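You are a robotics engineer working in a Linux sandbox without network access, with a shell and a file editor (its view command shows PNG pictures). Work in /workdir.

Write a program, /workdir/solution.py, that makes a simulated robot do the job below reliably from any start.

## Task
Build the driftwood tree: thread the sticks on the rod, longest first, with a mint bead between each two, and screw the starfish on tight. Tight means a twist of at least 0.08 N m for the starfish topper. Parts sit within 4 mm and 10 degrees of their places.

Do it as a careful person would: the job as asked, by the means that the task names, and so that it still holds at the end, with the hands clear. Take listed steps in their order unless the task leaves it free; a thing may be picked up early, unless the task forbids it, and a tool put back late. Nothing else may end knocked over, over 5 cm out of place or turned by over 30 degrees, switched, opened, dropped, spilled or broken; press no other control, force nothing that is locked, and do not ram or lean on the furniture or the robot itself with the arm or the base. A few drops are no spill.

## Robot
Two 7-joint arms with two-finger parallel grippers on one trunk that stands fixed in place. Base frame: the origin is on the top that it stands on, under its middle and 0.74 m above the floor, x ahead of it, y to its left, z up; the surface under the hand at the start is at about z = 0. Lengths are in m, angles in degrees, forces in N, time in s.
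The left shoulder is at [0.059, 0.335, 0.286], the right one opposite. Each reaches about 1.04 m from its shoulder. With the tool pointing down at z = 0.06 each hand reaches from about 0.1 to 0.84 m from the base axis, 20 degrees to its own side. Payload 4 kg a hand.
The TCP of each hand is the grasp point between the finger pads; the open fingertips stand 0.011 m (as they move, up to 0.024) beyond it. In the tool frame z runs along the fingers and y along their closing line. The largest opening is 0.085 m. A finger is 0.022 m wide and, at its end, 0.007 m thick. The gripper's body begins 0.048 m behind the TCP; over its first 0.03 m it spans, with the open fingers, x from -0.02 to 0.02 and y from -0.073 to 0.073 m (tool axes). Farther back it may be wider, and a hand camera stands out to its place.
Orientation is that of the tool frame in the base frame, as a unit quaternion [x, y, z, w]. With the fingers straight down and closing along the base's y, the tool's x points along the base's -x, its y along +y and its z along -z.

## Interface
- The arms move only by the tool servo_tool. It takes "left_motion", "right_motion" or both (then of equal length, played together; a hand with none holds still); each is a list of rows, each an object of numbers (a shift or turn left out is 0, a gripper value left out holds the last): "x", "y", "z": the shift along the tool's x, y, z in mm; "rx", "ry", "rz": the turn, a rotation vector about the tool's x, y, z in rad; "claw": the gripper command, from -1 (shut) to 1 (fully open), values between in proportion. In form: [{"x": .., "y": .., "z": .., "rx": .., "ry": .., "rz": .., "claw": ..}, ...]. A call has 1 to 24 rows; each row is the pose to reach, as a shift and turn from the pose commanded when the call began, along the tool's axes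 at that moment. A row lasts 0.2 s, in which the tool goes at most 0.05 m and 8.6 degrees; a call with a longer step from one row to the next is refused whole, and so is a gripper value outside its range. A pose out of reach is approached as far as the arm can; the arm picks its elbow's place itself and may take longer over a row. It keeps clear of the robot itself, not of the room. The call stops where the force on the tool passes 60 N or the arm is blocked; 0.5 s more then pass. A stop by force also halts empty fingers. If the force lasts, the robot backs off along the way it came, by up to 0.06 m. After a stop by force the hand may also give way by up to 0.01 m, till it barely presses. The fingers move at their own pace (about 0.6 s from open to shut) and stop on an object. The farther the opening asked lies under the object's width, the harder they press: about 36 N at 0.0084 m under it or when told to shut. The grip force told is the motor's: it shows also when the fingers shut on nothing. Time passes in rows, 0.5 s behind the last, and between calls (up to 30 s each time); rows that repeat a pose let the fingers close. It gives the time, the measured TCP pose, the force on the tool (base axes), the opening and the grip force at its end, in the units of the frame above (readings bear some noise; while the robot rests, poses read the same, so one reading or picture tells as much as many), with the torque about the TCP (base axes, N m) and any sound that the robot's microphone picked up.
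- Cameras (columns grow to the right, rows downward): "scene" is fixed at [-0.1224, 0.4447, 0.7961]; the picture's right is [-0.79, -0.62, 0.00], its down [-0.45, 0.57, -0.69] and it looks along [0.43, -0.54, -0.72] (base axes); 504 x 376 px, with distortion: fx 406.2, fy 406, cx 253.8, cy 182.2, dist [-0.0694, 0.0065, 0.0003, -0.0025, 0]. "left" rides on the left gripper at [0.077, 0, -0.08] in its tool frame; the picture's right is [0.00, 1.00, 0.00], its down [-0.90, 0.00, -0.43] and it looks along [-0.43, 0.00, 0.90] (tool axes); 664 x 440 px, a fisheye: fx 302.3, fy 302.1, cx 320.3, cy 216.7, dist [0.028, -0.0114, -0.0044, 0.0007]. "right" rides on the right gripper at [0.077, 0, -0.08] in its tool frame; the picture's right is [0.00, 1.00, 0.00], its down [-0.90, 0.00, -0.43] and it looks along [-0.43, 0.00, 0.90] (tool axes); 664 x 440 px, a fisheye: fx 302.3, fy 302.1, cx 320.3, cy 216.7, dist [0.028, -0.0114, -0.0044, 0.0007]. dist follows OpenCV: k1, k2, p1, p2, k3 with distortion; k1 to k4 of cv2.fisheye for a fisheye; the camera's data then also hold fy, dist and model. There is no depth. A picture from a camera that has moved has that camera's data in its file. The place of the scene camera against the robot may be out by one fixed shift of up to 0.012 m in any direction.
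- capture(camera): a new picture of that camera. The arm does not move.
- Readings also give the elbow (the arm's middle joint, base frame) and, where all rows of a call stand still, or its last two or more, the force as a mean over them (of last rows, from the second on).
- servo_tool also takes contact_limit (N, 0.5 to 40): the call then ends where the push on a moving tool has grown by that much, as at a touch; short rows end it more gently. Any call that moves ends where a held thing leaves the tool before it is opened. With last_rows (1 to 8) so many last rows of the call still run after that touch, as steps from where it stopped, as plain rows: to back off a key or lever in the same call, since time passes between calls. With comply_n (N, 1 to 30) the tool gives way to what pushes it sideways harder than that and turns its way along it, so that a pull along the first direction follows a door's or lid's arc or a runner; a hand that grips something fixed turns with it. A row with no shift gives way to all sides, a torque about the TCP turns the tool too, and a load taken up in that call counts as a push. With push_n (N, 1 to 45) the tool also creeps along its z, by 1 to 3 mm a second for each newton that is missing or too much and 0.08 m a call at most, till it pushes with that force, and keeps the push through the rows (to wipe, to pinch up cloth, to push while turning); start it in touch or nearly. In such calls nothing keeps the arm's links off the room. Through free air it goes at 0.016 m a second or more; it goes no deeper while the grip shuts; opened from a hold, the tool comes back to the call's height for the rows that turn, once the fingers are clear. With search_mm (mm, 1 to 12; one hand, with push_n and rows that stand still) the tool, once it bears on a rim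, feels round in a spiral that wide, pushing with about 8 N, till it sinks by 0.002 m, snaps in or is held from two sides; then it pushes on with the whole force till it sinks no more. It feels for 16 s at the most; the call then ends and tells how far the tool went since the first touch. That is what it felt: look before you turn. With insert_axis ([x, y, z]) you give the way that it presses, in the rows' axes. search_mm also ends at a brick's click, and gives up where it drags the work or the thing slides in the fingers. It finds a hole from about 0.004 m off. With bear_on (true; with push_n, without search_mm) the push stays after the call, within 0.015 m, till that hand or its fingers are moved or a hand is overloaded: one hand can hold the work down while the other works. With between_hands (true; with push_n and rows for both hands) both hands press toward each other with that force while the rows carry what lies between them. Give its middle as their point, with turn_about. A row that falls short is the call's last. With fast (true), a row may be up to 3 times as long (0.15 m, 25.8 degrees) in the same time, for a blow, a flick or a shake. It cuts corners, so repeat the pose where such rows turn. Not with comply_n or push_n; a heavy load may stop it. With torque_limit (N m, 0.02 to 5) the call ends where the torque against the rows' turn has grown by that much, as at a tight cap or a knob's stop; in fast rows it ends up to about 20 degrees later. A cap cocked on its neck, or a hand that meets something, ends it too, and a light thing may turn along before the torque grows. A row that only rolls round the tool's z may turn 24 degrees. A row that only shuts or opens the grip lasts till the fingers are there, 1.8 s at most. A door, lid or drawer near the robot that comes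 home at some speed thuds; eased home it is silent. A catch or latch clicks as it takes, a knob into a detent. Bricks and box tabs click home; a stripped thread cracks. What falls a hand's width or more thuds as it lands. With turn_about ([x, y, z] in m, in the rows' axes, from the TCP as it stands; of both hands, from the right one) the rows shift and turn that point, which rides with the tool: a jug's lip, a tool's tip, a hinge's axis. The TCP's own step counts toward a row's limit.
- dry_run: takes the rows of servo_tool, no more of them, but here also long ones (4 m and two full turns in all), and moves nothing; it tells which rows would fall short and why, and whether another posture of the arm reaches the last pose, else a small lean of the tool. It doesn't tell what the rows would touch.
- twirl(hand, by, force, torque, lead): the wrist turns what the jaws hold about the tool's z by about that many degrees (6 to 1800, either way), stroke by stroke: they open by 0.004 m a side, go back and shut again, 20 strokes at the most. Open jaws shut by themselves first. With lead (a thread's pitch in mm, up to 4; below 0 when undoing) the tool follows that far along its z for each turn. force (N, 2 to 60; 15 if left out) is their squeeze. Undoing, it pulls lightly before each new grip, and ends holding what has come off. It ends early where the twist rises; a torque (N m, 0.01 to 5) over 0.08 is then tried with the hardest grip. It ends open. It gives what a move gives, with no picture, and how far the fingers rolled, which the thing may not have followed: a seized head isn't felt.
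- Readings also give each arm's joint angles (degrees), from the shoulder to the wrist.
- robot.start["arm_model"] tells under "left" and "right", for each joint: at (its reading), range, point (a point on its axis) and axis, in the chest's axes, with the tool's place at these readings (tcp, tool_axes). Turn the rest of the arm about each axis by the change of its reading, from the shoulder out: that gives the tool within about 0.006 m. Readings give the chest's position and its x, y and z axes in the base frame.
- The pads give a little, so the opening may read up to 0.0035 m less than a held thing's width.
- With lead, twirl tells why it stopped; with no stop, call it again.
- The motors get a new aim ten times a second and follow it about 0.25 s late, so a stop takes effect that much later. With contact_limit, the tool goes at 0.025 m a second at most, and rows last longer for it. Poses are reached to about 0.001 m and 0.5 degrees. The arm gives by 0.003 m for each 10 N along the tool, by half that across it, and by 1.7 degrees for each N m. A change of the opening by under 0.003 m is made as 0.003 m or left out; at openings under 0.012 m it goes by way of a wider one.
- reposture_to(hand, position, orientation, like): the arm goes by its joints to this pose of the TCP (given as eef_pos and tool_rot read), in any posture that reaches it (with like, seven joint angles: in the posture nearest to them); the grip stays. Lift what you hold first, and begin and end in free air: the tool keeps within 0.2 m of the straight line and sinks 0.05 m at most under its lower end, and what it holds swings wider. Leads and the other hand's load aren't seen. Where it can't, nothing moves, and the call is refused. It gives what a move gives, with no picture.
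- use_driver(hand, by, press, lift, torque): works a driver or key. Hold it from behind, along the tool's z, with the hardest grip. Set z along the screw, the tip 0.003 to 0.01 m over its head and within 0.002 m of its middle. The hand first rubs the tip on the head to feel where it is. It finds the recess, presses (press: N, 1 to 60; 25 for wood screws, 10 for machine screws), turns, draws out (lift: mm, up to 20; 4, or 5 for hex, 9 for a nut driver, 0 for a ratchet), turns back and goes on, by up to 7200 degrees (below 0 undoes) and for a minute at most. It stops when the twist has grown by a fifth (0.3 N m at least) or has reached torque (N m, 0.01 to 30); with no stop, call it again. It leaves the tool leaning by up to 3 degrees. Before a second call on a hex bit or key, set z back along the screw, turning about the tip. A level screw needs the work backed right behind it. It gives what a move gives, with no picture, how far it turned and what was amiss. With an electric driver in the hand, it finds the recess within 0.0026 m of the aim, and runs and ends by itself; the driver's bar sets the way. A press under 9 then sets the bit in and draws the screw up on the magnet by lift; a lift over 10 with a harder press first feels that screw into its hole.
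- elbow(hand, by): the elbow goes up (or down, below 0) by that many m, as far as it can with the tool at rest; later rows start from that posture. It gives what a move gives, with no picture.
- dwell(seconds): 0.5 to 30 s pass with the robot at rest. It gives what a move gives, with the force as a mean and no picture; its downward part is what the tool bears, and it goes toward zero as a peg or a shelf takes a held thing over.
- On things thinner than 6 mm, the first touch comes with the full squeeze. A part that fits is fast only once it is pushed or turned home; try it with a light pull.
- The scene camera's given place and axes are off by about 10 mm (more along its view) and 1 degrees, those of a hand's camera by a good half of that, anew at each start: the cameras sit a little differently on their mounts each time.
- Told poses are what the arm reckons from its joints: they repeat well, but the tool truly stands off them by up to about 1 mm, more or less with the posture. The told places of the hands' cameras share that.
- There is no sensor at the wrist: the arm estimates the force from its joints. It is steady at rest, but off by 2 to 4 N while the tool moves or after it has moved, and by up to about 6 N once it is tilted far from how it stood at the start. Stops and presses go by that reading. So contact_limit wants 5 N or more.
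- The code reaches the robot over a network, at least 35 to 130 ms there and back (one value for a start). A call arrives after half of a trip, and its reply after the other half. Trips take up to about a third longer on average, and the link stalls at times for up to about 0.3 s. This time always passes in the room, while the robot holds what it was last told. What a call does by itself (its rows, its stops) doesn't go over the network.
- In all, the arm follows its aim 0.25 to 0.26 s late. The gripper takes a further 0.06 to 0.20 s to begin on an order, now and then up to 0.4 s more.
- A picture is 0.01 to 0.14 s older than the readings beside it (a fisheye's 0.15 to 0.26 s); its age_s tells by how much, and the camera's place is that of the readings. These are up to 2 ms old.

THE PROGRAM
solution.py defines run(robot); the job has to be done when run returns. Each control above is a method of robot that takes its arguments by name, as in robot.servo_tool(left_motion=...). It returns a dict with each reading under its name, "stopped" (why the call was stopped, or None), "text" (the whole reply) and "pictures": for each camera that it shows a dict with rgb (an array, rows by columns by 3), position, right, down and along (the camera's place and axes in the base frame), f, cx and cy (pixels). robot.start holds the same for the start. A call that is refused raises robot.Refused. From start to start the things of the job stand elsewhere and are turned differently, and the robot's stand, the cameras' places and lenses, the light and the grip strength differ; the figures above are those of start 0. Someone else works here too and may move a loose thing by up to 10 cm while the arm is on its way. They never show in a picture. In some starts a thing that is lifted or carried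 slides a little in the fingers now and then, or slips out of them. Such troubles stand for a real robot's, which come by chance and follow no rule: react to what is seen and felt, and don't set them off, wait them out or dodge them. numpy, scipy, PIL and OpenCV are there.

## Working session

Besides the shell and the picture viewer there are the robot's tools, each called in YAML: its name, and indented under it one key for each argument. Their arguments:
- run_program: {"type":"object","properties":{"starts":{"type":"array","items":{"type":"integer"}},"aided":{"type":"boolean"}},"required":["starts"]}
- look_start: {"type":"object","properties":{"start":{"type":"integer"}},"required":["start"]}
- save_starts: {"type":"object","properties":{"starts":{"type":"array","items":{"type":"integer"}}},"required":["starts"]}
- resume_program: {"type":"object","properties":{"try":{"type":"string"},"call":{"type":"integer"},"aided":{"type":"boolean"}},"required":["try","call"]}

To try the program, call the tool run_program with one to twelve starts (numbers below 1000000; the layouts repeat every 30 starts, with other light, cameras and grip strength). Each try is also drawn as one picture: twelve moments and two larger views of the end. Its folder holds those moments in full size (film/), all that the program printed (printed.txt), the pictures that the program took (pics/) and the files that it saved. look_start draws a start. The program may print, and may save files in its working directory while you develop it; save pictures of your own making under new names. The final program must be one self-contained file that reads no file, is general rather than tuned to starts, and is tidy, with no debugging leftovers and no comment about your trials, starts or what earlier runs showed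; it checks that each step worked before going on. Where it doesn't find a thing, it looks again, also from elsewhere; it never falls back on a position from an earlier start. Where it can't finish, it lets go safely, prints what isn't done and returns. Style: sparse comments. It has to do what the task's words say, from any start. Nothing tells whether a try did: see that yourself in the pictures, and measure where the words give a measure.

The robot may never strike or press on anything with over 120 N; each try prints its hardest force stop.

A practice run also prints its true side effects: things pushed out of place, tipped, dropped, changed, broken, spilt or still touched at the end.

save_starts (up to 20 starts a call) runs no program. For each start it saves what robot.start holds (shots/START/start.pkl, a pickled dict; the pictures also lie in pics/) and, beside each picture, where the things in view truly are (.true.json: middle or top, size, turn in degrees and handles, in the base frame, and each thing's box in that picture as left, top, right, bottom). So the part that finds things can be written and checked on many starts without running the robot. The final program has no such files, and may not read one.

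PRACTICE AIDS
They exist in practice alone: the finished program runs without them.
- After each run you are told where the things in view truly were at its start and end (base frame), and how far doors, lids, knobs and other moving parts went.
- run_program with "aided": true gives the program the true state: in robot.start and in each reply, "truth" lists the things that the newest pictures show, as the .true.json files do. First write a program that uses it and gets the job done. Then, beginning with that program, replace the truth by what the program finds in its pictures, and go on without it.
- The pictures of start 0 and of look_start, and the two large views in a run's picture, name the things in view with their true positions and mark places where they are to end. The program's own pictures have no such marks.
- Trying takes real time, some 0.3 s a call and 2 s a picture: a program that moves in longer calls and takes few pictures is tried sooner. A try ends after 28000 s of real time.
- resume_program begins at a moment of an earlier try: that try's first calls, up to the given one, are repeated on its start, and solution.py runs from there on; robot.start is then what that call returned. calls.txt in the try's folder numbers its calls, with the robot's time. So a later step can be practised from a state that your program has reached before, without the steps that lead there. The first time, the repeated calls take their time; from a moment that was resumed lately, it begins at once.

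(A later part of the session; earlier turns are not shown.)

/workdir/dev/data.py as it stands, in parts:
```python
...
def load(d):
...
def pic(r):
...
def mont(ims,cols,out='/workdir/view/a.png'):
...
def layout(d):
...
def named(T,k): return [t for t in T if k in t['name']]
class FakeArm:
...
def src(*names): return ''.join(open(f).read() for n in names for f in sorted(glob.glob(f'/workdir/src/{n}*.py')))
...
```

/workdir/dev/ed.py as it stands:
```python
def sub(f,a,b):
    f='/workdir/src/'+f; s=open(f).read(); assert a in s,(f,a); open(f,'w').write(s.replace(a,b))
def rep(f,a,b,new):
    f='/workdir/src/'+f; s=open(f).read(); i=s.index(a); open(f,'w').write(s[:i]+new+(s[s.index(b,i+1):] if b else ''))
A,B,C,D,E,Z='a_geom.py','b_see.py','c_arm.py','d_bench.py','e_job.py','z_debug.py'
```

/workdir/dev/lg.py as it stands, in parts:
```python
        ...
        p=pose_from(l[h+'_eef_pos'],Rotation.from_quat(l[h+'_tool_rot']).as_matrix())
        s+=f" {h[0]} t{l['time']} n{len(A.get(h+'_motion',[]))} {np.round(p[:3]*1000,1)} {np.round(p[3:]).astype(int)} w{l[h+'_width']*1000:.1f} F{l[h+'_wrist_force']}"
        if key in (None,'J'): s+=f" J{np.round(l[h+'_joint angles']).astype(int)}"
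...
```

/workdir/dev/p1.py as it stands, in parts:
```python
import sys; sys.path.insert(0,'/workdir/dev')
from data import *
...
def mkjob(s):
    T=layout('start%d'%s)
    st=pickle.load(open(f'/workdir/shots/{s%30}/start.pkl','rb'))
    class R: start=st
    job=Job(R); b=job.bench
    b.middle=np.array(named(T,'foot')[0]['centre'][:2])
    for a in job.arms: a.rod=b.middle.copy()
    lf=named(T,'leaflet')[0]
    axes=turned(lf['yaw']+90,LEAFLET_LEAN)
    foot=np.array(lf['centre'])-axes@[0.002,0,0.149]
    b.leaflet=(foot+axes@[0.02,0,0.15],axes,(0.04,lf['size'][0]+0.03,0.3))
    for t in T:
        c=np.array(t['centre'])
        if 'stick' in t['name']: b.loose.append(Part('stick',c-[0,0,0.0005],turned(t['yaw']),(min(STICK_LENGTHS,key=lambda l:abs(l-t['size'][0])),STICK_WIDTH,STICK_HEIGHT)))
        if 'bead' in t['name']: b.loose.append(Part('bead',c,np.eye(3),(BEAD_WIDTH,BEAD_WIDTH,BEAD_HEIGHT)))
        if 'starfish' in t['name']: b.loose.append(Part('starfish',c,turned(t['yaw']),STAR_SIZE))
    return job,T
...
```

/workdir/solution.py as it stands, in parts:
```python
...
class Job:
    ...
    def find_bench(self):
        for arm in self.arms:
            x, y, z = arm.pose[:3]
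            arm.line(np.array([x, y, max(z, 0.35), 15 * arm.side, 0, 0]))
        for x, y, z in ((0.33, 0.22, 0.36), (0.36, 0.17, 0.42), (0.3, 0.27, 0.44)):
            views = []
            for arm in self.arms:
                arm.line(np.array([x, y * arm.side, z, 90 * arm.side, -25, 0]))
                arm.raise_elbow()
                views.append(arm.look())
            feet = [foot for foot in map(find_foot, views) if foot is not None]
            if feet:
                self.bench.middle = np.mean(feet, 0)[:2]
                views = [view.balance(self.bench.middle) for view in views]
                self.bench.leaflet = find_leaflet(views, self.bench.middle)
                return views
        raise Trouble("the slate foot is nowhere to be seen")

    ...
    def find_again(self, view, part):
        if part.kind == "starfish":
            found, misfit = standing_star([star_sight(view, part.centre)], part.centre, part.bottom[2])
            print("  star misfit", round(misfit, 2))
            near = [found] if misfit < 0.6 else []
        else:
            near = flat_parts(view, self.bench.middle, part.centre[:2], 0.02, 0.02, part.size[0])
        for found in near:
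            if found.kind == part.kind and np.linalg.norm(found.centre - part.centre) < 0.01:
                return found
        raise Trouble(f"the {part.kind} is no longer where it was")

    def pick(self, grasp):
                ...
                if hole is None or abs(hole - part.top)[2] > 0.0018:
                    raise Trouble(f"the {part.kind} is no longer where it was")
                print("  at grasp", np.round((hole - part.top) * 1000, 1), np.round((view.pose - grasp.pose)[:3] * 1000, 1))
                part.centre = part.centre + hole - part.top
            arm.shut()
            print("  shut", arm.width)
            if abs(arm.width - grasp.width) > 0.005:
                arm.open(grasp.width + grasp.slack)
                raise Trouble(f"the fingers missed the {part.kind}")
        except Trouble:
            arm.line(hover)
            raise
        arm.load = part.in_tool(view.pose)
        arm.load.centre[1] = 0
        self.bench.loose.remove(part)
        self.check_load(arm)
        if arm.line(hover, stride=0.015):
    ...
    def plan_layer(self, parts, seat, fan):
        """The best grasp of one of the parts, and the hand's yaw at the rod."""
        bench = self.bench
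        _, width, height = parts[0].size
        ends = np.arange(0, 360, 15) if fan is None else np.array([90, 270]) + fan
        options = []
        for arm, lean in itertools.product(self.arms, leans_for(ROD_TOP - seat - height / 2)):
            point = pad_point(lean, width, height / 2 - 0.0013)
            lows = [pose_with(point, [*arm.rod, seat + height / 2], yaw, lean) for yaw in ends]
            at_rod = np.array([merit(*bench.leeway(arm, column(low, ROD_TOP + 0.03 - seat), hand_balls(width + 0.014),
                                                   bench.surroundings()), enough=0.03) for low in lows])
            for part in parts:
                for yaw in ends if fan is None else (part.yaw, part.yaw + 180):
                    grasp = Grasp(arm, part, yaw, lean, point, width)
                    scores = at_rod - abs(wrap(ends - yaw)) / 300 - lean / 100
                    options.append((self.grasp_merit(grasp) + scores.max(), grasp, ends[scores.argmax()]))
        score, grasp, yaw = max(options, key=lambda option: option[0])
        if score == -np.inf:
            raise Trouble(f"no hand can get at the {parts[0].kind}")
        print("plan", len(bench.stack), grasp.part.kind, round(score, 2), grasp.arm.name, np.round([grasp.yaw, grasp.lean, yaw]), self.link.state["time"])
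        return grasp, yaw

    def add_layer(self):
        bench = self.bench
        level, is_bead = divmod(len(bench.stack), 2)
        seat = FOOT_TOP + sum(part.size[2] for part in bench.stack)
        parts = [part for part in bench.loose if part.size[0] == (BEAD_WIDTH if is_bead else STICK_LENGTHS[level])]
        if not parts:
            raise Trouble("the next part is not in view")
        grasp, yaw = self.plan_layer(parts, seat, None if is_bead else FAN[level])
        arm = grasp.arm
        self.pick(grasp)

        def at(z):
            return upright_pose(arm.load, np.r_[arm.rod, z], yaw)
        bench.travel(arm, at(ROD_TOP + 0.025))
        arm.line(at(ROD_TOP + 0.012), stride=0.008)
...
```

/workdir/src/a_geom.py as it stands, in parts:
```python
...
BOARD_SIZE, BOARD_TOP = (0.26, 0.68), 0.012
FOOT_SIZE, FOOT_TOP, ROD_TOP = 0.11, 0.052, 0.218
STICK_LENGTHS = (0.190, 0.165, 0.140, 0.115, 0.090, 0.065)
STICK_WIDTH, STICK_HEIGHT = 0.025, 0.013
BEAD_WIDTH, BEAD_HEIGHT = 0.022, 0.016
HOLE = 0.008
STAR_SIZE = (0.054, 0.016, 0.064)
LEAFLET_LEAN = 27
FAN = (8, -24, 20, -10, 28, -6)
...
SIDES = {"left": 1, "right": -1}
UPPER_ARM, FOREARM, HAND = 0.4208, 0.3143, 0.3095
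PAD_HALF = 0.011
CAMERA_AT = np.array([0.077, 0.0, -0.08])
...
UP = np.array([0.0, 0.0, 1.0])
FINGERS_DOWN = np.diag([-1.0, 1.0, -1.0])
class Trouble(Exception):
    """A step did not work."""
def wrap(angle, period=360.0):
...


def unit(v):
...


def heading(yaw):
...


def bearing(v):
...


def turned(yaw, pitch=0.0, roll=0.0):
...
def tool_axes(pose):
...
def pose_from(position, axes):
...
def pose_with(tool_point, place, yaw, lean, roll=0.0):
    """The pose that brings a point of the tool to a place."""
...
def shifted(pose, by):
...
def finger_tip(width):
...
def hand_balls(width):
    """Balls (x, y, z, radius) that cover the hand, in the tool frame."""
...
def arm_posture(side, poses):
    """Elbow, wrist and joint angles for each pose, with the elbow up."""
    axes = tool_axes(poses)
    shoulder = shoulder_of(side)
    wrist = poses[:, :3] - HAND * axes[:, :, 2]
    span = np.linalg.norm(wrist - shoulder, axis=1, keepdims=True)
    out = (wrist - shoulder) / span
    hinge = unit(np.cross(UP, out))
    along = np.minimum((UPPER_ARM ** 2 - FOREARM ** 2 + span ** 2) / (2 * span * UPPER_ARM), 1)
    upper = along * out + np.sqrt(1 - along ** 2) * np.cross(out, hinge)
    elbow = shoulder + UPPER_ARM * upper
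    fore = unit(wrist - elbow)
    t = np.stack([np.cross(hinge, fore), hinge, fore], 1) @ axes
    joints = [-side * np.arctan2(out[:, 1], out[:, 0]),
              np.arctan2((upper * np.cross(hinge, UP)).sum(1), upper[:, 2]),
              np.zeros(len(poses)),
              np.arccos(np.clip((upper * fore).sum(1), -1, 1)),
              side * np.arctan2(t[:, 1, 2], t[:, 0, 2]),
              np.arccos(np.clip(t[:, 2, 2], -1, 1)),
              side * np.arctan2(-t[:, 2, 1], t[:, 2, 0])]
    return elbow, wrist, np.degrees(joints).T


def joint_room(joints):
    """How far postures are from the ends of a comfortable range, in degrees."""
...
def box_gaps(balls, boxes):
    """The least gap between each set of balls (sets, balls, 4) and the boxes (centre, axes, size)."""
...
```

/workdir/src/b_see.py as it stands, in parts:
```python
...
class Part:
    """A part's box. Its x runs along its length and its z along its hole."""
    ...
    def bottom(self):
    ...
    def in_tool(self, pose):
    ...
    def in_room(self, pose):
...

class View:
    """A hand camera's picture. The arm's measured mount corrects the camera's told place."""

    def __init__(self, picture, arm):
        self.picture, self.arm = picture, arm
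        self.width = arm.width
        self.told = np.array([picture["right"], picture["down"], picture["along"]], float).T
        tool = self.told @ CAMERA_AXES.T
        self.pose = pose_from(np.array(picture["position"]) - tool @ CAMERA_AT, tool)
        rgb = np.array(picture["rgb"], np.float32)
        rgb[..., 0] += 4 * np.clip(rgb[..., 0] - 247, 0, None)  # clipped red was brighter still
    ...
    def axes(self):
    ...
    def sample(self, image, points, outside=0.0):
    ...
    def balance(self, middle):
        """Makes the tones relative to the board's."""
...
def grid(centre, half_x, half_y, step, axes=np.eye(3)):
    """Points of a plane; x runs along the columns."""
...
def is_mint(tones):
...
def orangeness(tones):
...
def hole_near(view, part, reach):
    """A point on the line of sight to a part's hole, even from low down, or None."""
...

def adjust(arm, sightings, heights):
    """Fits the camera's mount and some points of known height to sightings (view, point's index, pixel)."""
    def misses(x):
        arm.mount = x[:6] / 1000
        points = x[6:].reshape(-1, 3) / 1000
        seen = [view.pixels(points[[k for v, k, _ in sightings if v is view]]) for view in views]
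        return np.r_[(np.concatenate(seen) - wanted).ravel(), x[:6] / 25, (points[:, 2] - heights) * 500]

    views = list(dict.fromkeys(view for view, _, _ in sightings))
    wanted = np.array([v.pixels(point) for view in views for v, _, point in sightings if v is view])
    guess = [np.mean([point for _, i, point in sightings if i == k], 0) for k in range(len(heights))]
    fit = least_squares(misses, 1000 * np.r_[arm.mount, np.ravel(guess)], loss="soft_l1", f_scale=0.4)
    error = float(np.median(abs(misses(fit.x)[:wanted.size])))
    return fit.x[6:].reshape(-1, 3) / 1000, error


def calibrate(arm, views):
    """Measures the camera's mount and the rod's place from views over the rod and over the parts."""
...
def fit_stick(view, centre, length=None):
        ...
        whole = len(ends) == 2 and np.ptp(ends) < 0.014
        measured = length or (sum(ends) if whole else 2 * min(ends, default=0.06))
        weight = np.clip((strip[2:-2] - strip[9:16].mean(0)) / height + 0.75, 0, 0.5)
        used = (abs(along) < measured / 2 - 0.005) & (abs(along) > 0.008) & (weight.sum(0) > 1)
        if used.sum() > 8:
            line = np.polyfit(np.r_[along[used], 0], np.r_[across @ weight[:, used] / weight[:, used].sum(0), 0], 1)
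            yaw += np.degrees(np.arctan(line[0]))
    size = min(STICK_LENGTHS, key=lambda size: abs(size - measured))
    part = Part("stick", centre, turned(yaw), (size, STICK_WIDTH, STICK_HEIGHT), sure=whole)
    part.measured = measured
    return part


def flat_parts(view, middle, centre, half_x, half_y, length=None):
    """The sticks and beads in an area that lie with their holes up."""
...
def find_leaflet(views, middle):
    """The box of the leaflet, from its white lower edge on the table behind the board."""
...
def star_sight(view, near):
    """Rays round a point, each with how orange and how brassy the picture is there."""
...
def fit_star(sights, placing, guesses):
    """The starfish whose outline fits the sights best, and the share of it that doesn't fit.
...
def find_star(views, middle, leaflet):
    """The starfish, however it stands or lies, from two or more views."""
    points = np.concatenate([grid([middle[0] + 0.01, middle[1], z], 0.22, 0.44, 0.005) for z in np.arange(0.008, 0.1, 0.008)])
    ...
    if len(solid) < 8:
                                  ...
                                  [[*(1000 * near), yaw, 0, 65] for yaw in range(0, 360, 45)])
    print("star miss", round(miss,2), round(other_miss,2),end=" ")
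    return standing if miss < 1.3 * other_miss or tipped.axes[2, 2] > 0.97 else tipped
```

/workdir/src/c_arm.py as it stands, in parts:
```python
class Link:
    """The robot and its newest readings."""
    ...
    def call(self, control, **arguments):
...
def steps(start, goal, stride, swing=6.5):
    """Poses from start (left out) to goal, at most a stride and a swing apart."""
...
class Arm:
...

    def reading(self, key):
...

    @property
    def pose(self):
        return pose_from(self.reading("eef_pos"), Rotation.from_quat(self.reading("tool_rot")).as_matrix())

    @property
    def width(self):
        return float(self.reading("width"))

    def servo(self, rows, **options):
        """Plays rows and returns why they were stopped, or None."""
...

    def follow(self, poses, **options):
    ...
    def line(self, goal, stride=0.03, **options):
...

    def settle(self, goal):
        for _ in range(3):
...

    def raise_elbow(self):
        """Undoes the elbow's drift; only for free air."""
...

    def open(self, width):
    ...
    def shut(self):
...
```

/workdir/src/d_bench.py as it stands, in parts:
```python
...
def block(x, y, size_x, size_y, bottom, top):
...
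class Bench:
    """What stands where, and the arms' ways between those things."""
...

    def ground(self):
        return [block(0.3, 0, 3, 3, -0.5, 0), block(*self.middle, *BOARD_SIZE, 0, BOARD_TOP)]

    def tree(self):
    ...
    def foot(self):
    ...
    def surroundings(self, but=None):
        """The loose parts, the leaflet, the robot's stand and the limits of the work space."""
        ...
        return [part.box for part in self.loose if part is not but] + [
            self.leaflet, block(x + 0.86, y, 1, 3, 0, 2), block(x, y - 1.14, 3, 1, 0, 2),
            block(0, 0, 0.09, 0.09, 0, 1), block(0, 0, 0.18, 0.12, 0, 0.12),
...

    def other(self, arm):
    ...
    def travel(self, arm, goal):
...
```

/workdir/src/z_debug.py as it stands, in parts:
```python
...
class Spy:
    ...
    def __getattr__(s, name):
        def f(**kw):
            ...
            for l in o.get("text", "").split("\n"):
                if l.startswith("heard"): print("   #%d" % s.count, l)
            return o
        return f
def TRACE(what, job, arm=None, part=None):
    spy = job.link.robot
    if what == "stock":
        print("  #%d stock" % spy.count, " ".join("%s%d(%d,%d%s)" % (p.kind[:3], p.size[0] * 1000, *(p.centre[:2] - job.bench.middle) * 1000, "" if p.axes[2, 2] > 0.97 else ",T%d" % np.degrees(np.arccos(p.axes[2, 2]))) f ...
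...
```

```bash
cd /workdir && cat > src/e_job.py <<'E'
@dataclass
class Grasp:
    """A way to take a part; held is the part in the tool frame."""
    arm: Arm
    part: Part
    held: Part
    width: float

    @property
    def pose(self):
        return self.held.carrier(self.part.centre, self.part.axes)


def grasp_of(arm, part, across, lean):
    """A grasp that closes along a direction, as low on the part as the ground allows."""
    tool = turned(bearing(across) - 90, 0, np.degrees(np.arcsin(across[2]))) @ turned(0, -lean) @ FINGERS_DOWN
    width, spot, rise = part.size[1], part.centre, part.size[2] / 2 - 0.0013
    if part.kind == "starfish":
        rise = 0.024
        if abs(across @ part.axes[:, 0]) > 0.7:
            width, spot, rise = part.size[0], spot + STAR_TIPS * part.axes[:, 2], 0.005
    angle = np.radians(abs(lean))
    x = 0.0045 * abs(lean) / 36
    z = finger_tip(width) - (rise - (PAD_HALF - x) * np.sin(angle)) / np.cos(angle)
    return Grasp(arm, part, part.in_tool(pose_from(spot - tool @ [np.copysign(x, lean), 0, z], tool)), width)


def closing_lines(part):
    if part.kind == "bead":
        lines = [heading(a) for a in range(0, 180, 15)] if part.upright else [unit(np.cross(part.axes[:, 2], UP))]
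    else:
        lines = [part.axes[:, 1 if abs(part.axes[2, 1]) < 0.5 else 0]]
    return [way * line for line in lines for way in (1, -1)]


def leans_for(part):
    """Leans at which the rod passes the hand while it holds a part at its place."""
    if part.kind == "starfish":
        return (0,)
    depth = ROD_TOP - part.centre[2]
    return (12, 26, 36, 40)[int(depth > 0.05) + int(depth > 0.108):]


def column(pose, height):
    return np.array([shifted(pose, UP * height * share) for share in (0, 0.2, 0.5, 1)])


def merit(gaps, rooms, enough=0.015):
    if gaps.min() < 0.001 or rooms.min() < 0:
        return -np.inf
    return 2 * min(gaps.min() / enough, 1) + min(rooms.min() / 25, 1)


class Planner:
    """Chooses grasps and places."""

    def __init__(self, bench):
        self.bench = bench

    def at_part(self, grasp, instead_of=None):
        bench = self.bench
        boxes = bench.foot() + bench.tree() + bench.surroundings(but=instead_of or grasp.part)
        own_side = grasp.arm.side * (grasp.part.centre[1] - bench.middle[1]) > 0
        balls = hand_balls(grasp.width + SLACK)
        return merit(*bench.leeway(grasp.arm, column(grasp.pose, HOVER), balls, boxes)) + 0.5 * own_side

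    def at_rod(self, arm, part, lean):
        """For each heading of the hand that sets the part right on the rod, how good it is."""
        goal = self.bench.next_place(part)
        scores = {}
        for across in closing_lines(goal):
            grasp = grasp_of(arm, goal, across, lean)
            poses = column(grasp.pose, ROD_TOP + 0.02 - goal.bottom[2])
            leeway = self.bench.leeway(arm, poses, hand_balls(grasp.width + SLACK), self.bench.surroundings(but=part))
            scores[grasp.pose[3]] = merit(*leeway, enough=0.03) - lean / 100
        return scores

    def threadings(self, parts, instead_of=None):
        """Ways to bring one of some upright parts onto the rod: merit, grasp and the hand's heading there."""
        options = []
        for arm, lean in itertools.product(self.bench.arms, leans_for(self.bench.next_place(parts[0]))):
            ends = self.at_rod(arm, instead_of or parts[0], lean)
            for grasp in (grasp_of(arm, part, across, lean) for part in parts for across in closing_lines(part)):
                yaw = grasp.pose[3]
                score, end = max((score - abs(wrap(end - yaw)) / 300, end) for end, score in ends.items())
                options.append((score + self.at_part(grasp, instead_of), grasp, end))
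        return sorted((option for option in options if option[0] > -np.inf), key=lambda option: -option[0])

    def resting_place(self, arm, held, width, instead_of=None):
        """The held part, stood upright where it can be taken for the rod, or None."""
        bench = self.bench
        boxes = bench.foot() + bench.tree() + bench.surroundings(but=instead_of)
        spots = grid([*bench.middle, BOARD_TOP + held.size[2] / 2], 0.1, 0.3, 0.02).reshape(-1, 3)
        options = []
        for yaw in range(0, 360, 15):
            balls = replace(held, centre=np.zeros(3), axes=turned(yaw)).balls + np.pad(spots, ((0, 0), (0, 1)))[:, None]
            poses = held.carrier(np.zeros(3), turned(yaw)) + np.pad(spots, ((0, 0), (0, 3)))
            free = box_gaps(balls, boxes)
            usable = (free > 0.008) & (joint_room(arm_posture(arm.side, poses)[2]) > 0)
            if not usable.any():
                continue
            gaps, rooms = np.min([bench.leeway(arm, poses[usable] + [0, 0, lift, 0, 0, 0], hand_balls(width + SLACK), boxes)
                                  for lift in (0, HOVER)], 0)
            scores = np.min([free[usable] / 0.04, gaps / 0.02, rooms / 15], 0)
            options += [(min(score, 1), spot, yaw) for score, spot in zip(scores, spots[usable]) if score > 0.15]
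        np.random.default_rng(0).shuffle(options)
        places = []
        for score, spot, yaw in sorted(options, key=lambda option: -option[0])[:150]:
            part = replace(held, centre=spot, axes=turned(yaw))
            places += [(2 * score + option[0], part) for option in self.threadings([part], instead_of)[:1]]
            if len(places) == 12:
                break
        return max(places, key=lambda place: place[0])[1] if places else None

    def rescue(self, parts):
        """A grasp by which one of the parts can be stood somewhere handier."""
        options = []
        for arm, part, lean in itertools.product(self.bench.arms, parts, range(-50, 51, 5)):
            for across in closing_lines(part):
                grasp = grasp_of(arm, part, across, lean)
                slant = abs(grasp.held.carrier(part.centre, np.eye(3))[4])
                if grasp.held.axes[2, 2] < 0 and slant <= 66:
                    options.append((self.at_part(grasp) - (slant / 45) ** 3 - abs(lean) / 100, grasp))
        for arm in self.bench.arms * 0:
            pass
        for score, grasp in sorted(options, key=lambda option: -option[0])[:10]:
            if score > -np.inf and self.resting_place(grasp.arm, grasp.held, grasp.width, grasp.part):
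                return grasp
        raise Trouble(f"no hand can get at the {parts[0].kind}")


class Job:
    def __init__(self, robot):
        self.link = Link(robot)
        self.arms = [Arm(self.link, name) for name in SIDES]
        self.bench = Bench(self.arms)
        self.planner = Planner(self.bench)

    # Looking

    def look(self, arm):
        return arm.look().balance(self.bench.middle)

    def find_bench(self):
        for arm in self.arms:
            x, y, z = arm.pose[:3]
            arm.line(np.array([x, y, max(z, 0.35), 15 * arm.side, 0, 0]))
        for x, y, z in ((0.33, 0.22, 0.36), (0.36, 0.17, 0.42), (0.3, 0.27, 0.44)):
            views = []
            for arm in self.arms:
                arm.line(np.array([x, y * arm.side, z, 90 * arm.side, -25, 0]))
                arm.raise_elbow()
                views.append(arm.look())
            feet = [foot for foot in map(find_foot, views) if foot is not None]
            if feet:
                self.bench.middle = np.mean(feet, 0)[:2]
                views = [view.balance(self.bench.middle) for view in views]
                self.bench.leaflet = find_leaflet(views, self.bench.middle)
                return views
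        raise Trouble("the slate foot is nowhere to be seen")

    def circle_rod(self, arm):
        self.clear_for(arm)
        views = []
        for yaw, lean, way in ((70, -15, -90), (110, -25, 0), (140, -8, 180), (190, -15, 90)):
            place = np.r_[self.bench.middle, ROD_TOP + 0.135] + 0.015 * heading(way * arm.side)
            self.bench.travel(arm, pose_with(CAMERA_AT, place, yaw * arm.side, lean))
            views.append(self.look(arm))
        return views

    def get_bearings(self):
        views = self.find_bench()
        for arm in reversed(self.arms):
            views += self.circle_rod(arm)
            calibrate(arm, [view for view in views if view.arm is arm])
            self.bench.middle = arm.rod.copy()
        self.bench.leaflet = find_leaflet(views, self.bench.middle)
        self.take_stock(views)

    def take_stock(self, views):
        bench = self.bench
        sightings = [(view, part) for view in views
                     for part in flat_parts(view, bench.middle, bench.middle - [0.02, 0], 0.19, 0.44)]
        sightings.sort(key=lambda s: (not s[1].sure, -unit(s[0].origin - s[1].centre)[2]))
        star = find_star(views, bench.middle, bench.leaflet)
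        bench.loose = [star] if star else []
        for _, part in sightings:
            taken = [other.box for other in bench.loose] + bench.tree() + [bench.leaflet]
            if box_gaps(np.r_[part.centre, 0.004][None, None], taken)[0] > 0:
                bench.loose.append(part)
        TRACE("stock", self)

    def look_round(self, turn):
        views = []
        for arm in self.arms:
            self.clear_for(arm)
            place = np.r_[self.bench.middle + [0.05 - 0.02 * (turn % 2), (0.17 - 0.05 * (turn % 3)) * arm.side], 0.45]
            self.bench.travel(arm, pose_with(CAMERA_AT, place, (90 + 30 * (turn % 3)) * arm.side, -25))
            arm.open(0.085)
            views.append(self.look(arm))
        self.take_stock(views)

    def find_again(self, arm, part):
        view = self.look(arm)
        if part.kind == "starfish":
            found, misfit = fit_star([star_sight(view, part.centre)],
                                     lambda x: (part.centre + np.r_[x[:2], 0] / 1000, turned(x[2]) @ part.axes), [[1, 1, 1]])
            TRACE("note", self, "star misfit", round(misfit, 2))
            near = [found] if misfit < 0.6 else []
        else:
            near = flat_parts(view, self.bench.middle, part.centre[:2], 0.02, 0.02, part.size[0])
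        near = [found for found in near if found.kind == part.kind and np.linalg.norm(found.centre - part.centre) < 0.01]
        if not near:
            raise Trouble(f"the {part.kind} is no longer where it was")
        part.centre, part.axes = near[0].centre, turned(wrap(near[0].yaw - part.yaw, 180)) @ part.axes
        TRACE("found", self, arm, part)

    # Moving

    def park(self, arm):
        goal = np.array([0.38, self.bench.middle[1] + 0.45 * arm.side, 0.26, 90 * arm.side, 0, 0])
        if np.linalg.norm(arm.pose[:3] - goal[:3]) > 0.02:
            self.bench.travel(arm, goal)
            arm.raise_elbow()

    def clear_for(self, arm):
        self.park(self.bench.other(arm))

    def pick(self, grasp):
        arm, part = grasp.arm, grasp.part
        self.clear_for(arm)
        hover = shifted(grasp.pose, UP * HOVER)
        arm.open(grasp.width + SLACK)
        self.bench.travel(arm, hover)
        self.find_again(arm, part)
        try:
            arm.line(shifted(grasp.pose, UP * (part.size[2] + 0.003)), stride=0.02)
            arm.line(shifted(grasp.pose, UP * 0.004), stride=0.005, contact_limit=8)
            arm.line(grasp.pose, stride=0.0015, contact_limit=8)
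            if arm.pose[2] > grasp.pose[2] + 0.004 or not still_there(self.look(arm), part):
                raise Trouble(f"the {part.kind} is not between the fingers")
            held = part.in_tool(arm.pose)
            arm.shut()
            if abs(arm.width - grasp.width) > 0.005:
                arm.open(grasp.width + SLACK)
                raise Trouble(f"the fingers missed the {part.kind}")
            arm.load = replace(grasp.held, centre=held.centre * [1, 0, 1])
            self.bench.loose.remove(part)
        finally:
            arm.line(hover, stride=0.015)
        TRACE("held", self, arm)
        arm.check_grip()

    def put_down(self, arm):
        part = self.planner.resting_place(arm, arm.load, arm.width)
        if part is None:
            raise Trouble(f"there is no room for the {arm.load.kind}")
        goal = arm.load.carrier(part.centre, part.axes)
        self.bench.travel(arm, shifted(goal, UP * HOVER))
        arm.line(shifted(goal, UP * 0.01), stride=0.005, contact_limit=8)
        arm.line(shifted(goal, -UP * 0.005), stride=0.001, contact_limit=6)
        TRACE("put", self, arm)
        arm.open(arm.width + SLACK)
        arm.load = None
        arm.line(shifted(goal, UP * HOVER))
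        self.bench.loose.append(part)

    # Building

    def bring_to_rod(self, length):
        """Holds a part of that length over the rod. Returns the arm and its pose with the part in place."""
        for _ in range(3):
            parts = [part for part in self.bench.loose if part.size[0] == length]
            if not parts:
                raise Trouble("the next part is not in view")
            upright = [part for part in parts if part.upright]
            options = self.planner.threadings(upright) if upright else []
            if options:
                break
            grasp = self.planner.rescue(parts)
            TRACE("note", self, "RESCUE", grasp.arm.name, np.round(grasp.pose[3:]))
            self.pick(grasp)
            self.put_down(grasp.arm)
        else:
            raise Trouble(f"no hand can bring the {parts[0].kind} to the rod")
        score, grasp, yaw = options[0]
        TRACE("note", self, "plan", len(self.bench.stack), grasp.part.kind, round(score, 2), grasp.arm.name, np.round([*grasp.pose[3:5], yaw]), self.link.state["time"])
        self.pick(grasp)
        arm, goal = grasp.arm, self.bench.next_place(grasp.part)
        home = arm.load.carrier(np.r_[arm.rod, goal.centre[2]], turned(yaw - grasp.pose[3]) @ grasp.part.axes)
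        self.bench.travel(arm, shifted(home, UP * (ROD_TOP + 0.02 - goal.bottom[2])))
        TRACE("held", self, arm)
        return arm, home

    def add_layer(self):
        level, is_bead = divmod(len(self.bench.stack), 2)
        arm, home = self.bring_to_rod(BEAD_WIDTH if is_bead else STICK_LENGTHS[level])
        part = arm.load.in_room(home)
        tip = home[2] + ROD_TOP - part.bottom[2]
        aim = home.copy()

        def lower(z, stride, limit):
            return arm.pose[2] > z and arm.line(np.r_[aim[:2], z, aim[3:]], stride, contact_limit=limit)

        try:
            for _ in range(4):
                stopped = (lower(tip + 0.006, 0.003, 8) or lower(max(tip - 0.016, home[2]), 0.0015, 6)
                           or lower(home[2] + 0.008, 0.008, 10) or lower(home[2] - 0.008, 0.001, 6))
                TRACE("note", self, "lowered", stopped and stopped[30:60], "tip %.1f seat %.1f" % (1000 * (arm.pose[2] - tip), 1000 * (arm.pose[2] - home[2])), arm.reading("wrist_force"))
                arm.check_grip()
                if not stopped or arm.pose[2] < home[2] + 0.005:
                    break
                arm.feel_for_hole(6)
                aim[:2] = arm.pose[:2]
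                TRACE("note", self, "search", np.round((arm.pose[:3] - [*home[:2], tip]) @ turned(home[3]) * 1000, 1), arm.reading("wrist_force"))
                if np.linalg.norm(aim[:2] - home[:2]) > 0.009 or "sank" in "":
                    break
            TRACE("held", self, arm)
            if abs(arm.pose[2] - home[2]) > 0.007 or np.linalg.norm(aim[:2] - home[:2]) > 0.009:
                raise Trouble(f"the {part.kind} did not go down the rod")
            arm.open(arm.width + SLACK)
            arm.load = None
            self.bench.stack.append(part)
        finally:
            arm.line(np.r_[aim[:2], tip + 0.02, aim[3:]])

    def top_off(self):
        arm, home = self.bring_to_rod(STAR_SIZE[0])
        above = arm.pose

        def touch(aside):
            spot = shifted(home, tool_axes(home)[:, 1] * aside)
            arm.line(shifted(spot, UP * 0.009), stride=0.003, contact_limit=8)
            arm.line(shifted(spot, -UP * 0.012), stride=0.0008, contact_limit=6)
            return arm.pose[2]

        rim = touch(0.0055)
        arm.line(shifted(arm.pose, UP * 0.006))
        sunk = rim - touch(0)
        TRACE("note", self, "rim %.1f sunk %.1f" % (1000 * (rim - home[2]), 1000 * sunk))
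        if sunk < 0.002:
            arm.feel_for_hole(6)
            TRACE("note", self, "search", np.round((arm.pose[:3] - [*home[:2], rim]) @ turned(home[3]) * 1000, 1), arm.reading("wrist_force"))
            seated = arm.pose
            arm.line(shifted(seated, UP * 0.002))
            arm.line(shifted(seated, -UP * 0.005), stride=0.0008, contact_limit=6)
            sunk = rim - arm.pose[2]
            TRACE("note", self, "sunk %.1f" % (1000 * sunk))
        TRACE("held", self, arm)
        arm.check_grip()
        if not 0.002 <= sunk < 0.0055:
            arm.line(above)
            raise Trouble("the starfish did not go onto the rod")
        arm.load = None
        centred = np.r_[arm.rod, arm.pose[2:]]
        count = 18 if arm.side < 0 else 8
        for stroke in range(12):
            axis = tool_axes(arm.pose).T @ np.r_[arm.rod - arm.pose[:2], 0]
            stopped = arm.servo([{"rz": np.radians(7.5 * i), "z": i / 48} for i in range(1, count + 1)], torque_limit=0.45, turn_about=axis.tolist())
            a = arm.twist()
            f = arm.reading("wrist_force")
            arm.open(0.08)
            b = arm.twist()
            TRACE("note", self, "stroke", stroke, bool(stopped), round(a - b, 2), np.round(arm.pose * [1000, 1000, 1000, 1, 1, 1], 1), f, arm.reading("joint angles")[6])
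            if a - b > 0.15 and stopped:
                break
            arm.follow(steps(arm.pose, np.r_[arm.rod, arm.pose[2], arm.pose[3] + 180, 0, 0], 0.01, 7.6))
            arm.shut()
            count = 24
        arm.line(shifted(arm.pose, UP * 0.08))
        self.look(arm)

    def insist(self, step):
        for turn in range(5):
            try:
                return step()
            except Trouble as trouble:
                TRACE("note", self, "TROUBLE", trouble)
                last = trouble
            for arm in self.arms:
                if arm.load is not None and arm.width > 0.008:
                    self.put_down(arm)
                arm.load = None
            self.look_round(turn)
        raise last

    def run(self):
        self.get_bearings()
        while len(self.bench.stack) < 2 * len(STICK_LENGTHS) - 1 and not SKIP:
            self.insist(self.add_layer)
        self.insist(self.top_off)
        for arm in self.arms:
            self.park(arm)
        print("done")


def run(robot):
    Job(robot).run()
E
python3 - <<'E'
import sys; sys.path.insert(0,'/workdir/dev')
from ed import *
sub(A,"STAR_SIZE = (0.054, 0.016, 0.064)","STAR_SIZE, STAR_TIPS = (0.054, 0.016, 0.064), 0.012\nPEG_AT, PEG_SIZE = np.array([0.06, -0.115]), 0.028")
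sub(A,"PAD_HALF = 0.011","PAD_HALF, SLACK, HOVER = 0.011, 0.014, 0.07")
sub(B,'''    @property
    def top(self):''','''    @property
    def upright(self):
        return self.axes[2, 2] > 0.97

    @property
    def top(self):''')
sub(B,'''

class View:''','''
    def carrier(self, centre, axes):
        """For a part in the tool frame, the hand's pose that gives it this centre and these axes."""
        tool = axes @ self.axes.T
        return pose_from(centre - tool @ self.centre, tool)


class View:''')
sub(B,'''def adjust(arm,''','''def still_there(view, part):
    if part.kind == "stick":
        hole = hole_near(view, part, 0.004)
        return hole is not None and abs(hole - part.top)[2] < 0.002
    tones = view.sample(view.tones, grid(part.centre + 0.003 * part.axes[:, 2], 0.005, 0.005, 0.001))
    return (is_mint(tones) if part.kind == "bead" else orangeness(tones)).mean() > 0.4


def adjust(arm,''')
sub(B,'''    print("star miss", round(miss,2), round(other_miss,2),end=" ")\n''','')
sub(B,"tipped.axes[2, 2] > 0.97","tipped.upright")
sub(B,'''    part = Part("stick", centre, turned(yaw), (size, STICK_WIDTH, STICK_HEIGHT), sure=whole)
    part.measured = measured
    return part''','''    return Part("stick", centre, turned(yaw), (size, STICK_WIDTH, STICK_HEIGHT), sure=whole)''')
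rep(C,"    def settle","    def raise_elbow",'''    def feel_for_hole(self, reach):
        self.servo([{}] * 3, push_n=5, search_mm=reach, insert_axis=(-UP @ tool_axes(self.pose)).tolist())

    def twist(self):
        return self.link.call("dwell", seconds=0.6)[f"{self.name}_torque"][2]

    def check_grip(self):
        if self.width < 0.008 or "left the tool" in (self.link.state["stopped"] or ""):
            kind, self.load = self.load.kind, None
            raise Trouble(f"the {kind} slipped out of the fingers")

''')
sub(D,'''    def ground(self):''','''    def next_place(self, part):
        """The part as the next one on the rod."""
        if part.kind == "starfish":
            seat, fan = ROD_TOP, 0
        else:
            seat, fan = FOOT_TOP + sum(below.size[2] for below in self.stack), FAN[len(self.stack) // 2]
        return replace(part, centre=np.r_[self.middle, seat + part.size[2] / 2], axes=turned(90 + fan))

    def ground(self):''')
sub(D,"            self.leaflet, block(x + 0.86","            block(*self.middle + PEG_AT, PEG_SIZE, PEG_SIZE, 0, PEG_SIZE),\n            self.leaflet, block(x + 0.86")
sub(Z,'''def TRACE(what, job, arm=None, part=None):
    spy = job.link.robot
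''','''SKIP = False
def TRACE(what, job, arm=None, part=None, *more):
    spy = job.link.robot
    if what == "note":
        print("  #%d" % spy.count, arm, "" if part is None else part, *more); return
    if arm and part is None:
        if arm.load is None: return
        part = arm.load.in_room(arm.pose)
''')
sub(Z,'''if l.startswith("heard"): print("   #%d" % s.count, l)''','''if l.startswith("heard") or ("search_mm" in kw and not l.startswith(("left", "right", "chest", "time"))): print("   #%d" % s.count, l)''')
E
sed -i 's/^exec(src.*/exec(src("a","b","c","d","e")); TRACE=lambda *a: None/' dev/p1.py
cat > dev/p2.py <<'E'
from p1 import *
import time,sys
for s in map(int,sys.argv[1:]):
    job,T=mkjob(s); b=job.bench; P=job.planner; out=[]; t0=time.time()
    st=named(T,'starfish')[0]
    if st['tilt']>20:
        p=[p for p in b.loose if p.kind=='starfish'][0]; y=wrap(st['yaw']-90,180)+90; p.axes=turned(y,0,st['tilt'])
    for k in range(12):
        level,is_bead=divmod(k,2)
        for attempt in range(2):
            parts=[p for p in b.loose if p.size[0]==(STAR_SIZE[0] if k==11 else BEAD_WIDTH if is_bead else STICK_LENGTHS[level])]
            up=[p for p in parts if p.upright]
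            o=P.threadings(up) if up else []
            if o: break
            try:
                g=P.rescue(parts); q=P.resting_place(g.arm,g.held,g.width,g.part); b.loose.remove(g.part); b.loose.append(q)
                out.append('[R%d %s %s -> %s %s]'%(k,g.arm.name[0],np.round(g.pose[3:]),np.round((q.centre[:2]-b.middle)*1000),np.round(g.held.carrier(q.centre,q.axes)[3:])))
            except Trouble as e: out.append('FAIL%d'%k); break
        if o:
            sc,g,yaw=o[0]; p=g.part
            if attempt or k==11 or sc<4: out.append('%d:%s%d/%d>%d(%.1f)'%(k,g.arm.name[0],g.pose[3]%360,round(g.pose[4]),round(yaw)%360,sc))
        else: p=parts[0]
        b.loose.remove(p); b.stack.append(b.next_place(p))
    print(s,b.middle,' '.join(out),round(time.time()-t0,1))
E
cd dev && python3 p2.py $(seq 0 29)
```

```text
0 [ 0.27 -0.02] 0:l92/36>98(3.4) [R11 r [144.  25.   0.] -> [ 80. 160.] [-45.  25.   0.]] 11:l134/0>90(6.3) 3.8
1 [0.27 0.03] 11:l108/0>90(6.4) 2.5
2 [0.27 0.08] [R6 r [-87. -20.   0.] -> [100. 240.] [-90. -20.   0.]] 6:l90/26>80(6.1) 11:r267/0>270(6.5) 3.8
3 [ 0.32 -0.02] 11:r176/0>270(6.2) 2.5
4 [0.27 0.03] 11:r195/0>270(6.2) 2.5
5 [0.27 0.03] FAIL11 2.6
6 [0.27 0.03] 11:r173/0>270(5.8) 2.5
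7 [0.27 0.03] [R11 r [144. -10.   0.] -> [ 100. -240.] [-90. -10.  -0.]] 11:r270/0>270(6.4) 3.5
8 [0.32 0.03] 11:l213/0>90(6.1) 2.4
9 [ 0.27 -0.02] FAIL11 2.4
10 [0.27 0.03] FAIL11 2.4
11 [ 0.27 -0.07] [R11 r [-83.  25.   0.] -> [ 40. 180.] [-135.   25.    0.]] 11:l45/0>90(6.3) 3.6
12 [ 0.37 -0.07] 11:r177/0>270(4.9) 2.3
13 [ 0.27 -0.02] [R0 l [87. 15.  0.] -> [-20. 280.] [135.  15.   0.]] 0:r135/36>278(4.7) FAIL11 3.2
14 [0.37 0.03] 11:r253/0>270(6.4) 2.2
15 [0.27 0.03] [R2 l [111.  -0.   0.] -> [ -80. -140.] [-180.   -0.    0.]] 2:l180/36>246(5.4) [R6 r [-125.   -5.    0.] -> [ 20. 260.] [-135.   -5.    0.]] 6:l225/26>260(6.1) 11:r279/0>270(6.5) 4.6
16 [0.27 0.08] [R6 r [-87. -20.   0.] -> [100. 260.] [-90. -20.   0.]] 6:l90/26>80(6.1) 11:l226/0>90(6.0) 3.4
17 [0.32 0.03] 11:r252/0>270(5.7) 2.2
18 [0.27 0.03] [R11 r [-10.  -5.   0.] -> [ 60. 200.] [120.  50.  -0.]] 11:r210/0>270(5.7) 3.3
19 [ 0.27 -0.07] 11:r199/0>270(5.1) 2.3
20 [0.32 0.03] [R11 r [169. -10.   0.] -> [ 80. 300.] [-60. -63.  -0.]] 11:l210/0>90(6.1) 2.6
21 [0.27 0.03] 0:l92/36>98(3.7) FAIL11 2.4
22 [0.32 0.08] [R6 r [-81.  -0.   0.] -> [-40. 200.] [-135.   -0.    0.]] 6:l225/26>260(6.1) [R11 r [74. 30.  0.] -> [  60. -240.] [90. 30. -0.]] 11:r270/0>270(6.5) 5.0
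23 [0.27 0.08] [R6 r [-87. -20.   0.] -> [100. 280.] [-90. -20.   0.]] 6:l90/26>80(6.1) 11:r244/0>270(6.4) 3.5
24 [ 0.32 -0.02] 11:r218/0>270(5.8) 2.3
25 [0.27 0.03] [R6 r [-121.   -5.    0.] -> [100. 240.] [-90.  -5.   0.]] 6:l270/26>260(6.2) [R11 r [89. 25. -0.] -> [100. 160.] [-30.  25.  -0.]] 11:l149/0>90(6.3) 4.9
26 [0.32 0.03] 11:r209/0>270(6.3) 2.4
27 [0.37 0.13] [R11 l [79. 10.  0.] -> [ -20. -240.] [90. 10.  0.]] 11:r270/0>270(6.5) 4.1
28 [0.27 0.03] 0:l92/36>98(4.0) FAIL11 2.5
29 [0.27 0.08] [R6 r [-87. -20.   0.] -> [100. 220.] [-90. -20.   0.]] 6:l90/26>80(6.1) 11:r256/0>270(6.4) 3.6<string>:919: UserWarning: Gimbal lock detected. Setting third angle to zero since it is not possible to uniquely determine all angles.
```

```bash
cd /workdir/dev && cat > p4.py <<'E'
from p1 import *
np.set_printoptions(precision=0)
for s in (5,9,10,13,21,28,0,7,11,22,25,27):
    job,T=mkjob(s); b=job.bench
    p=[p for p in b.loose if p.kind=='starfish'][0]; b.loose=[p]
    for k in range(11):
        b.stack.append(b.next_place(Part('x',0,0,(BEAD_WIDTH,BEAD_WIDTH,BEAD_HEIGHT) if k%2 else (STICK_LENGTHS[k//2],.025,.013))))
    print('==',s,b.middle*1000,(p.centre-[*b.middle,0])*1000,round(p.yaw))
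    names=['slate','skirt','rod']+['L%d'%k for k in range(11)]+['peg','leaf','wx','wy','post','base','shl','shr']
    boxes=b.foot()+b.tree()+b.surroundings(but=p)
    for arm in job.arms:
        for c in closing_lines(p):
            g=grasp_of(arm,p,c,0); col=column(g.pose,0.07); o=[]
            for n,bx in zip(names,boxes):
                gaps,rooms=b.leeway(arm,col,hand_balls(0.030),[bx])
                if gaps.min()<0.004: o.append('%s %d'%(n,gaps.min()*1000))
            print(' ',arm.name,round(g.pose[3]),o,round(rooms.min()),arm_posture(arm.side,col)[2][0])
E
python3 p4.py
```

```text
== 5 [268.  30.] [ 51. -92.  44.] 3
  left 3 ['L4 -7', 'L8 -2', 'peg -7'] 15 [ 57.  41.   0. 101.   0.  38. 120.]
  left -177 ['L4 -7', 'L8 -2', 'peg -7'] 31 [ 57.  41.   0. 101.   0.  38. -60.]
  right 3 ['L4 -7', 'L8 -2', 'peg -7'] -2 [ 46.  34.   0. 120.  -0.  26. 137.]
  right -177 ['L4 -7', 'L8 -2', 'peg -7'] 32 [ 46.  34.   0. 120.  -0.  26. -43.]
== 9 [268. -20.] [ 83. -49.  44.] -94
  left -94 ['slate -1', 'skirt -1', 'L4 -15', 'L8 -8'] -5 [  54.   43.    0.   96.    0.   41. -140.]
  left 86 ['slate -1', 'skirt -1', 'L4 -15', 'L8 -8'] 34 [54. 43.  0. 96.  0. 41. 40.]
  right -94 ['slate -1', 'skirt -1', 'L4 -15', 'L8 -8'] 37 [ 42.  35.   0. 117.  -0.  28.  44.]
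  right 86 ['slate -1', 'skirt -1', 'L4 -15', 'L8 -8'] -1 [  42.   35.    0.  117.   -0.   28. -136.]
== 10 [268.  30.] [ 78. -78.  44.] 5
  left 5 ['skirt 2', 'L6 0', 'L8 -2', 'L10 1', 'peg -2'] 13 [ 53.  42.   0. 100.   0.  38. 122.]
  left -175 ['skirt 2', 'peg -2'] 35 [ 53.  42.   0. 100.   0.  38. -58.]
  right 5 ['skirt 2', 'L6 0', 'L8 -2', 'L10 1', 'peg -2'] -5 [ 45.  36.   0. 115.  -0.  30. 140.]
  right -175 ['skirt 2', 'peg -2'] 39 [ 45.  36.   0. 115.  -0.  30. -40.]
== 13 [268. -20.] [  64. -143.   44.] -22
  left -22 ['peg -7'] -6 [ 61.  50.   0.  80.   0.  50. 141.]
  left 158 ['peg -7'] 27 [ 61.  50.   0.  80.   0.  50. -39.]
  right -22 ['peg -7'] 9 [ 32.  30.   0. 130.  -0.  20. 126.]
  right 158 ['peg -7'] 20 [ 32.  30.   0. 130.  -0.  20. -54.]
== 21 [268.  30.] [  22. -115.   44.] 105
  left 105 ['L4 0', 'L6 -8', 'L8 2', 'peg -2'] 27 [ 61.  42.   0. 100.   0.  38.  14.]
  left -75 ['L4 3', 'L5 1', 'L6 -25', 'L7 -3', 'L8 -19', 'L9 0', 'L10 -13', 'peg -2'] -31 [  61.   42.    0.  100.    0.   38. -166.]
  right 105 ['L4 0', 'L6 -8', 'L8 2', 'peg -2'] 13 [  47.   31.    0.  127.   -0.   22. -122.]
  right -75 ['L4 3', 'L5 1', 'L6 -25', 'L7 -3', 'L8 -19', 'L9 0', 'L10 -13', 'peg -2'] 24 [ 47.  31.   0. 127.  -0.  22.  58.]
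== 28 [268.  30.] [  15. -110.   44.] 176
  left 176 ['L0 -13', 'L4 -15', 'L6 -3', 'L8 -3'] 27 [ 61.  41.   0. 102.   0.  37. -57.]
  left -4 ['L0 -13', 'L4 -15', 'L6 -3', 'L8 -3'] 12 [ 61.  41.   0. 102.   0.  37. 123.]
  right 176 ['L0 -13', 'L4 -15', 'L6 -3', 'L8 -3'] 23 [ 48.  31.   0. 127.  -0.  22. -52.]
  right -4 ['L0 -13', 'L4 -15', 'L6 -3', 'L8 -3'] 7 [ 48.  31.   0. 127.  -0.  22. 128.]
== 0 [268. -20.] [  29. -138.   44.] -36
  left -36 ['peg -4'] -17 [ 64.  48.   0.  85.   0.  47. 152.]
  left 144 ['peg -4'] 24 [ 64.  48.   0.  85.   0.  47. -28.]
  right -36 ['peg -4'] 13 [ 36.  29.   0. 135.  -0.  17. 108.]
  right 144 ['peg -4'] 13 [ 36.  29.   0. 135.  -0.  17. -72.]
== 7 [268.  30.] [  92. -119.   44.] -36
  left -36 ['L4 3', 'L6 2', 'L8 2', 'peg -3'] -27 [ 54.  45.   0.  91.   0.  43. 162.]
  left 144 ['peg -3'] 34 [ 54.  45.   0.  91.   0.  43. -18.]
  right -36 ['L4 3', 'L6 2', 'L8 2', 'peg -3'] 30 [ 39.  35.   0. 118.  -0.  28. 105.]
  right 144 ['peg -3'] 35 [ 39.  35.   0. 118.  -0.  28. -75.]
== 11 [268. -70.] [ 97. -17.  44.] 97
  left 97 ['L4 3', 'L8 -1'] 34 [54. 45.  0. 91.  0. 44. 29.]
  left -83 ['L4 3', 'L8 -1'] -16 [  54.   45.    0.   91.    0.   44. -151.]
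  right 97 ['L4 3', 'L8 -1'] 13 [  39.   35.    0.  117.   -0.   28. -122.]
  right -83 ['L4 3', 'L8 -1'] 36 [ 39.  35.   0. 117.  -0.  28.  58.]
== 22 [318.  80.] [ 94. -89.  44.] -106
  left -106 ['L4 -4'] 17 [  44.   43.    0.   97.    0.   40. -118.]
  left 74 ['L4 -4'] 44 [44. 43.  0. 97.  0. 40. 62.]
  right -106 ['L4 -4'] 46 [ 42.  42.   0. 100.  -0.  39.  32.]
  right 74 ['L4 -4'] -13 [  42.   42.    0.  100.   -0.   39. -148.]
== 25 [268.  30.] [101. -74.  44.] 89
  left 89 ['L4 -2'] 38 [50. 43.  0. 98.  0. 40. 41.]
  left -91 ['L4 -2'] -4 [  50.   43.    0.   98.    0.   40. -139.]
  right 89 ['L4 -2'] 1 [  43.   37.    0.  111.   -0.   32. -134.]
  right -91 ['L4 -2'] 44 [ 43.  37.   0. 111.  -0.  32.  46.]
== 27 [368. 130.] [   9. -117.   44.] 79
  left 79 ['L4 0', 'L6 -3'] 43 [ 45.  39.   0. 105.   0.  35.  56.]
  left -101 ['L4 3', 'L6 -10', 'L7 0', 'L8 -19', 'L10 -9'] 11 [  45.   39.    0.  105.    0.   35. -124.]
  right 79 ['L4 0', 'L6 -3'] -13 [  47.   41.    0.  102.   -0.   37. -148.]
  right -101 ['L4 3', 'L6 -10', 'L7 0', 'L8 -19', 'L10 -9'] 41 [ 47.  41.   0. 102.  -0.  37.  32.]
```

```bash
cd /workdir/dev && cat > t7.py <<'E'
from data import *
exec(src('a','b'))
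def calibrated(d):
    C=load(d); T=layout(d); mid=np.array(named(T,'foot')[0]['centre'][:2])
    arms={n:FakeArm(n) for n in ('left','right')}; V={}
    for r in C:
        a=arms[r['cam']]; a.width=r[r['cam']+'_width']; V[r['n']]=View(pic(r),a).balance(mid); V[r['n']].rec=r
    first=list(V.values())[:10]
    for a in arms.values(): calibrate(a,[v for v in first if v.arm is a])
    return V,arms,T,mid
if __name__=='__main__':
    V,arms,T,mid=calibrated('/workdir/runs/017_start63')
    print([t['size'] for t in named(T,'stick')],[a.mount*1000 for a in arms.values()])
    ims=[]; c=np.r_[mid+PEG_AT,0.012]
    for n in list(V)[:6]+[51,55,84,88]:
        v=V[n]; s=unit(v.origin-c); ac=unit(np.cross(UP,s)); rgb=v.picture['rgb'].astype(np.float32)
        ax=np.eye(3) if s[2]>0.7 else np.c_[ac,-UP]
        im=v.sample(rgb,grid(c,0.03,0.03,0.00025,ax)); im[::40]*=0.7; im[:,::40]*=0.7; ims.append(im); print(n,s,np.linalg.norm(v.origin-c))
    mont(ims,5)
E
python3 t7.py
```

```text
[[0.19, 0.024, 0.013], [0.165, 0.027, 0.013], [0.14, 0.026, 0.013], [0.115, 0.025, 0.013], [0.09, 0.025, 0.013], [0.065, 0.024, 0.013]] [array([ 1.94,  4.44,  1.49, -0.53, -2.72,  3.85]), array([ -1.86,   0.13,  19.77, -10.9 ,   1.16,   6.14])]
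4 [-0.09  0.58  0.81] 0.5580387572583647
7 [-0.11 -0.11  0.99] 0.43981326298866397
10 [-0.17  0.37  0.91] 0.35184248139642943
12 [-0.13  0.35  0.93] 0.34598297262616895
14 [-0.23  0.34  0.91] 0.3534878065498775
16 [-0.18  0.32  0.93] 0.34435025702742317
51 [ 0.16 -0.82  0.56] 0.1900777012525688
55 [ 0.19 -0.95  0.22] 0.16238751432811105
84 [ 0.05 -0.78  0.62] 0.1714147876746445
88 [ 0.06 -0.96  0.27] 0.13982204130496959
```

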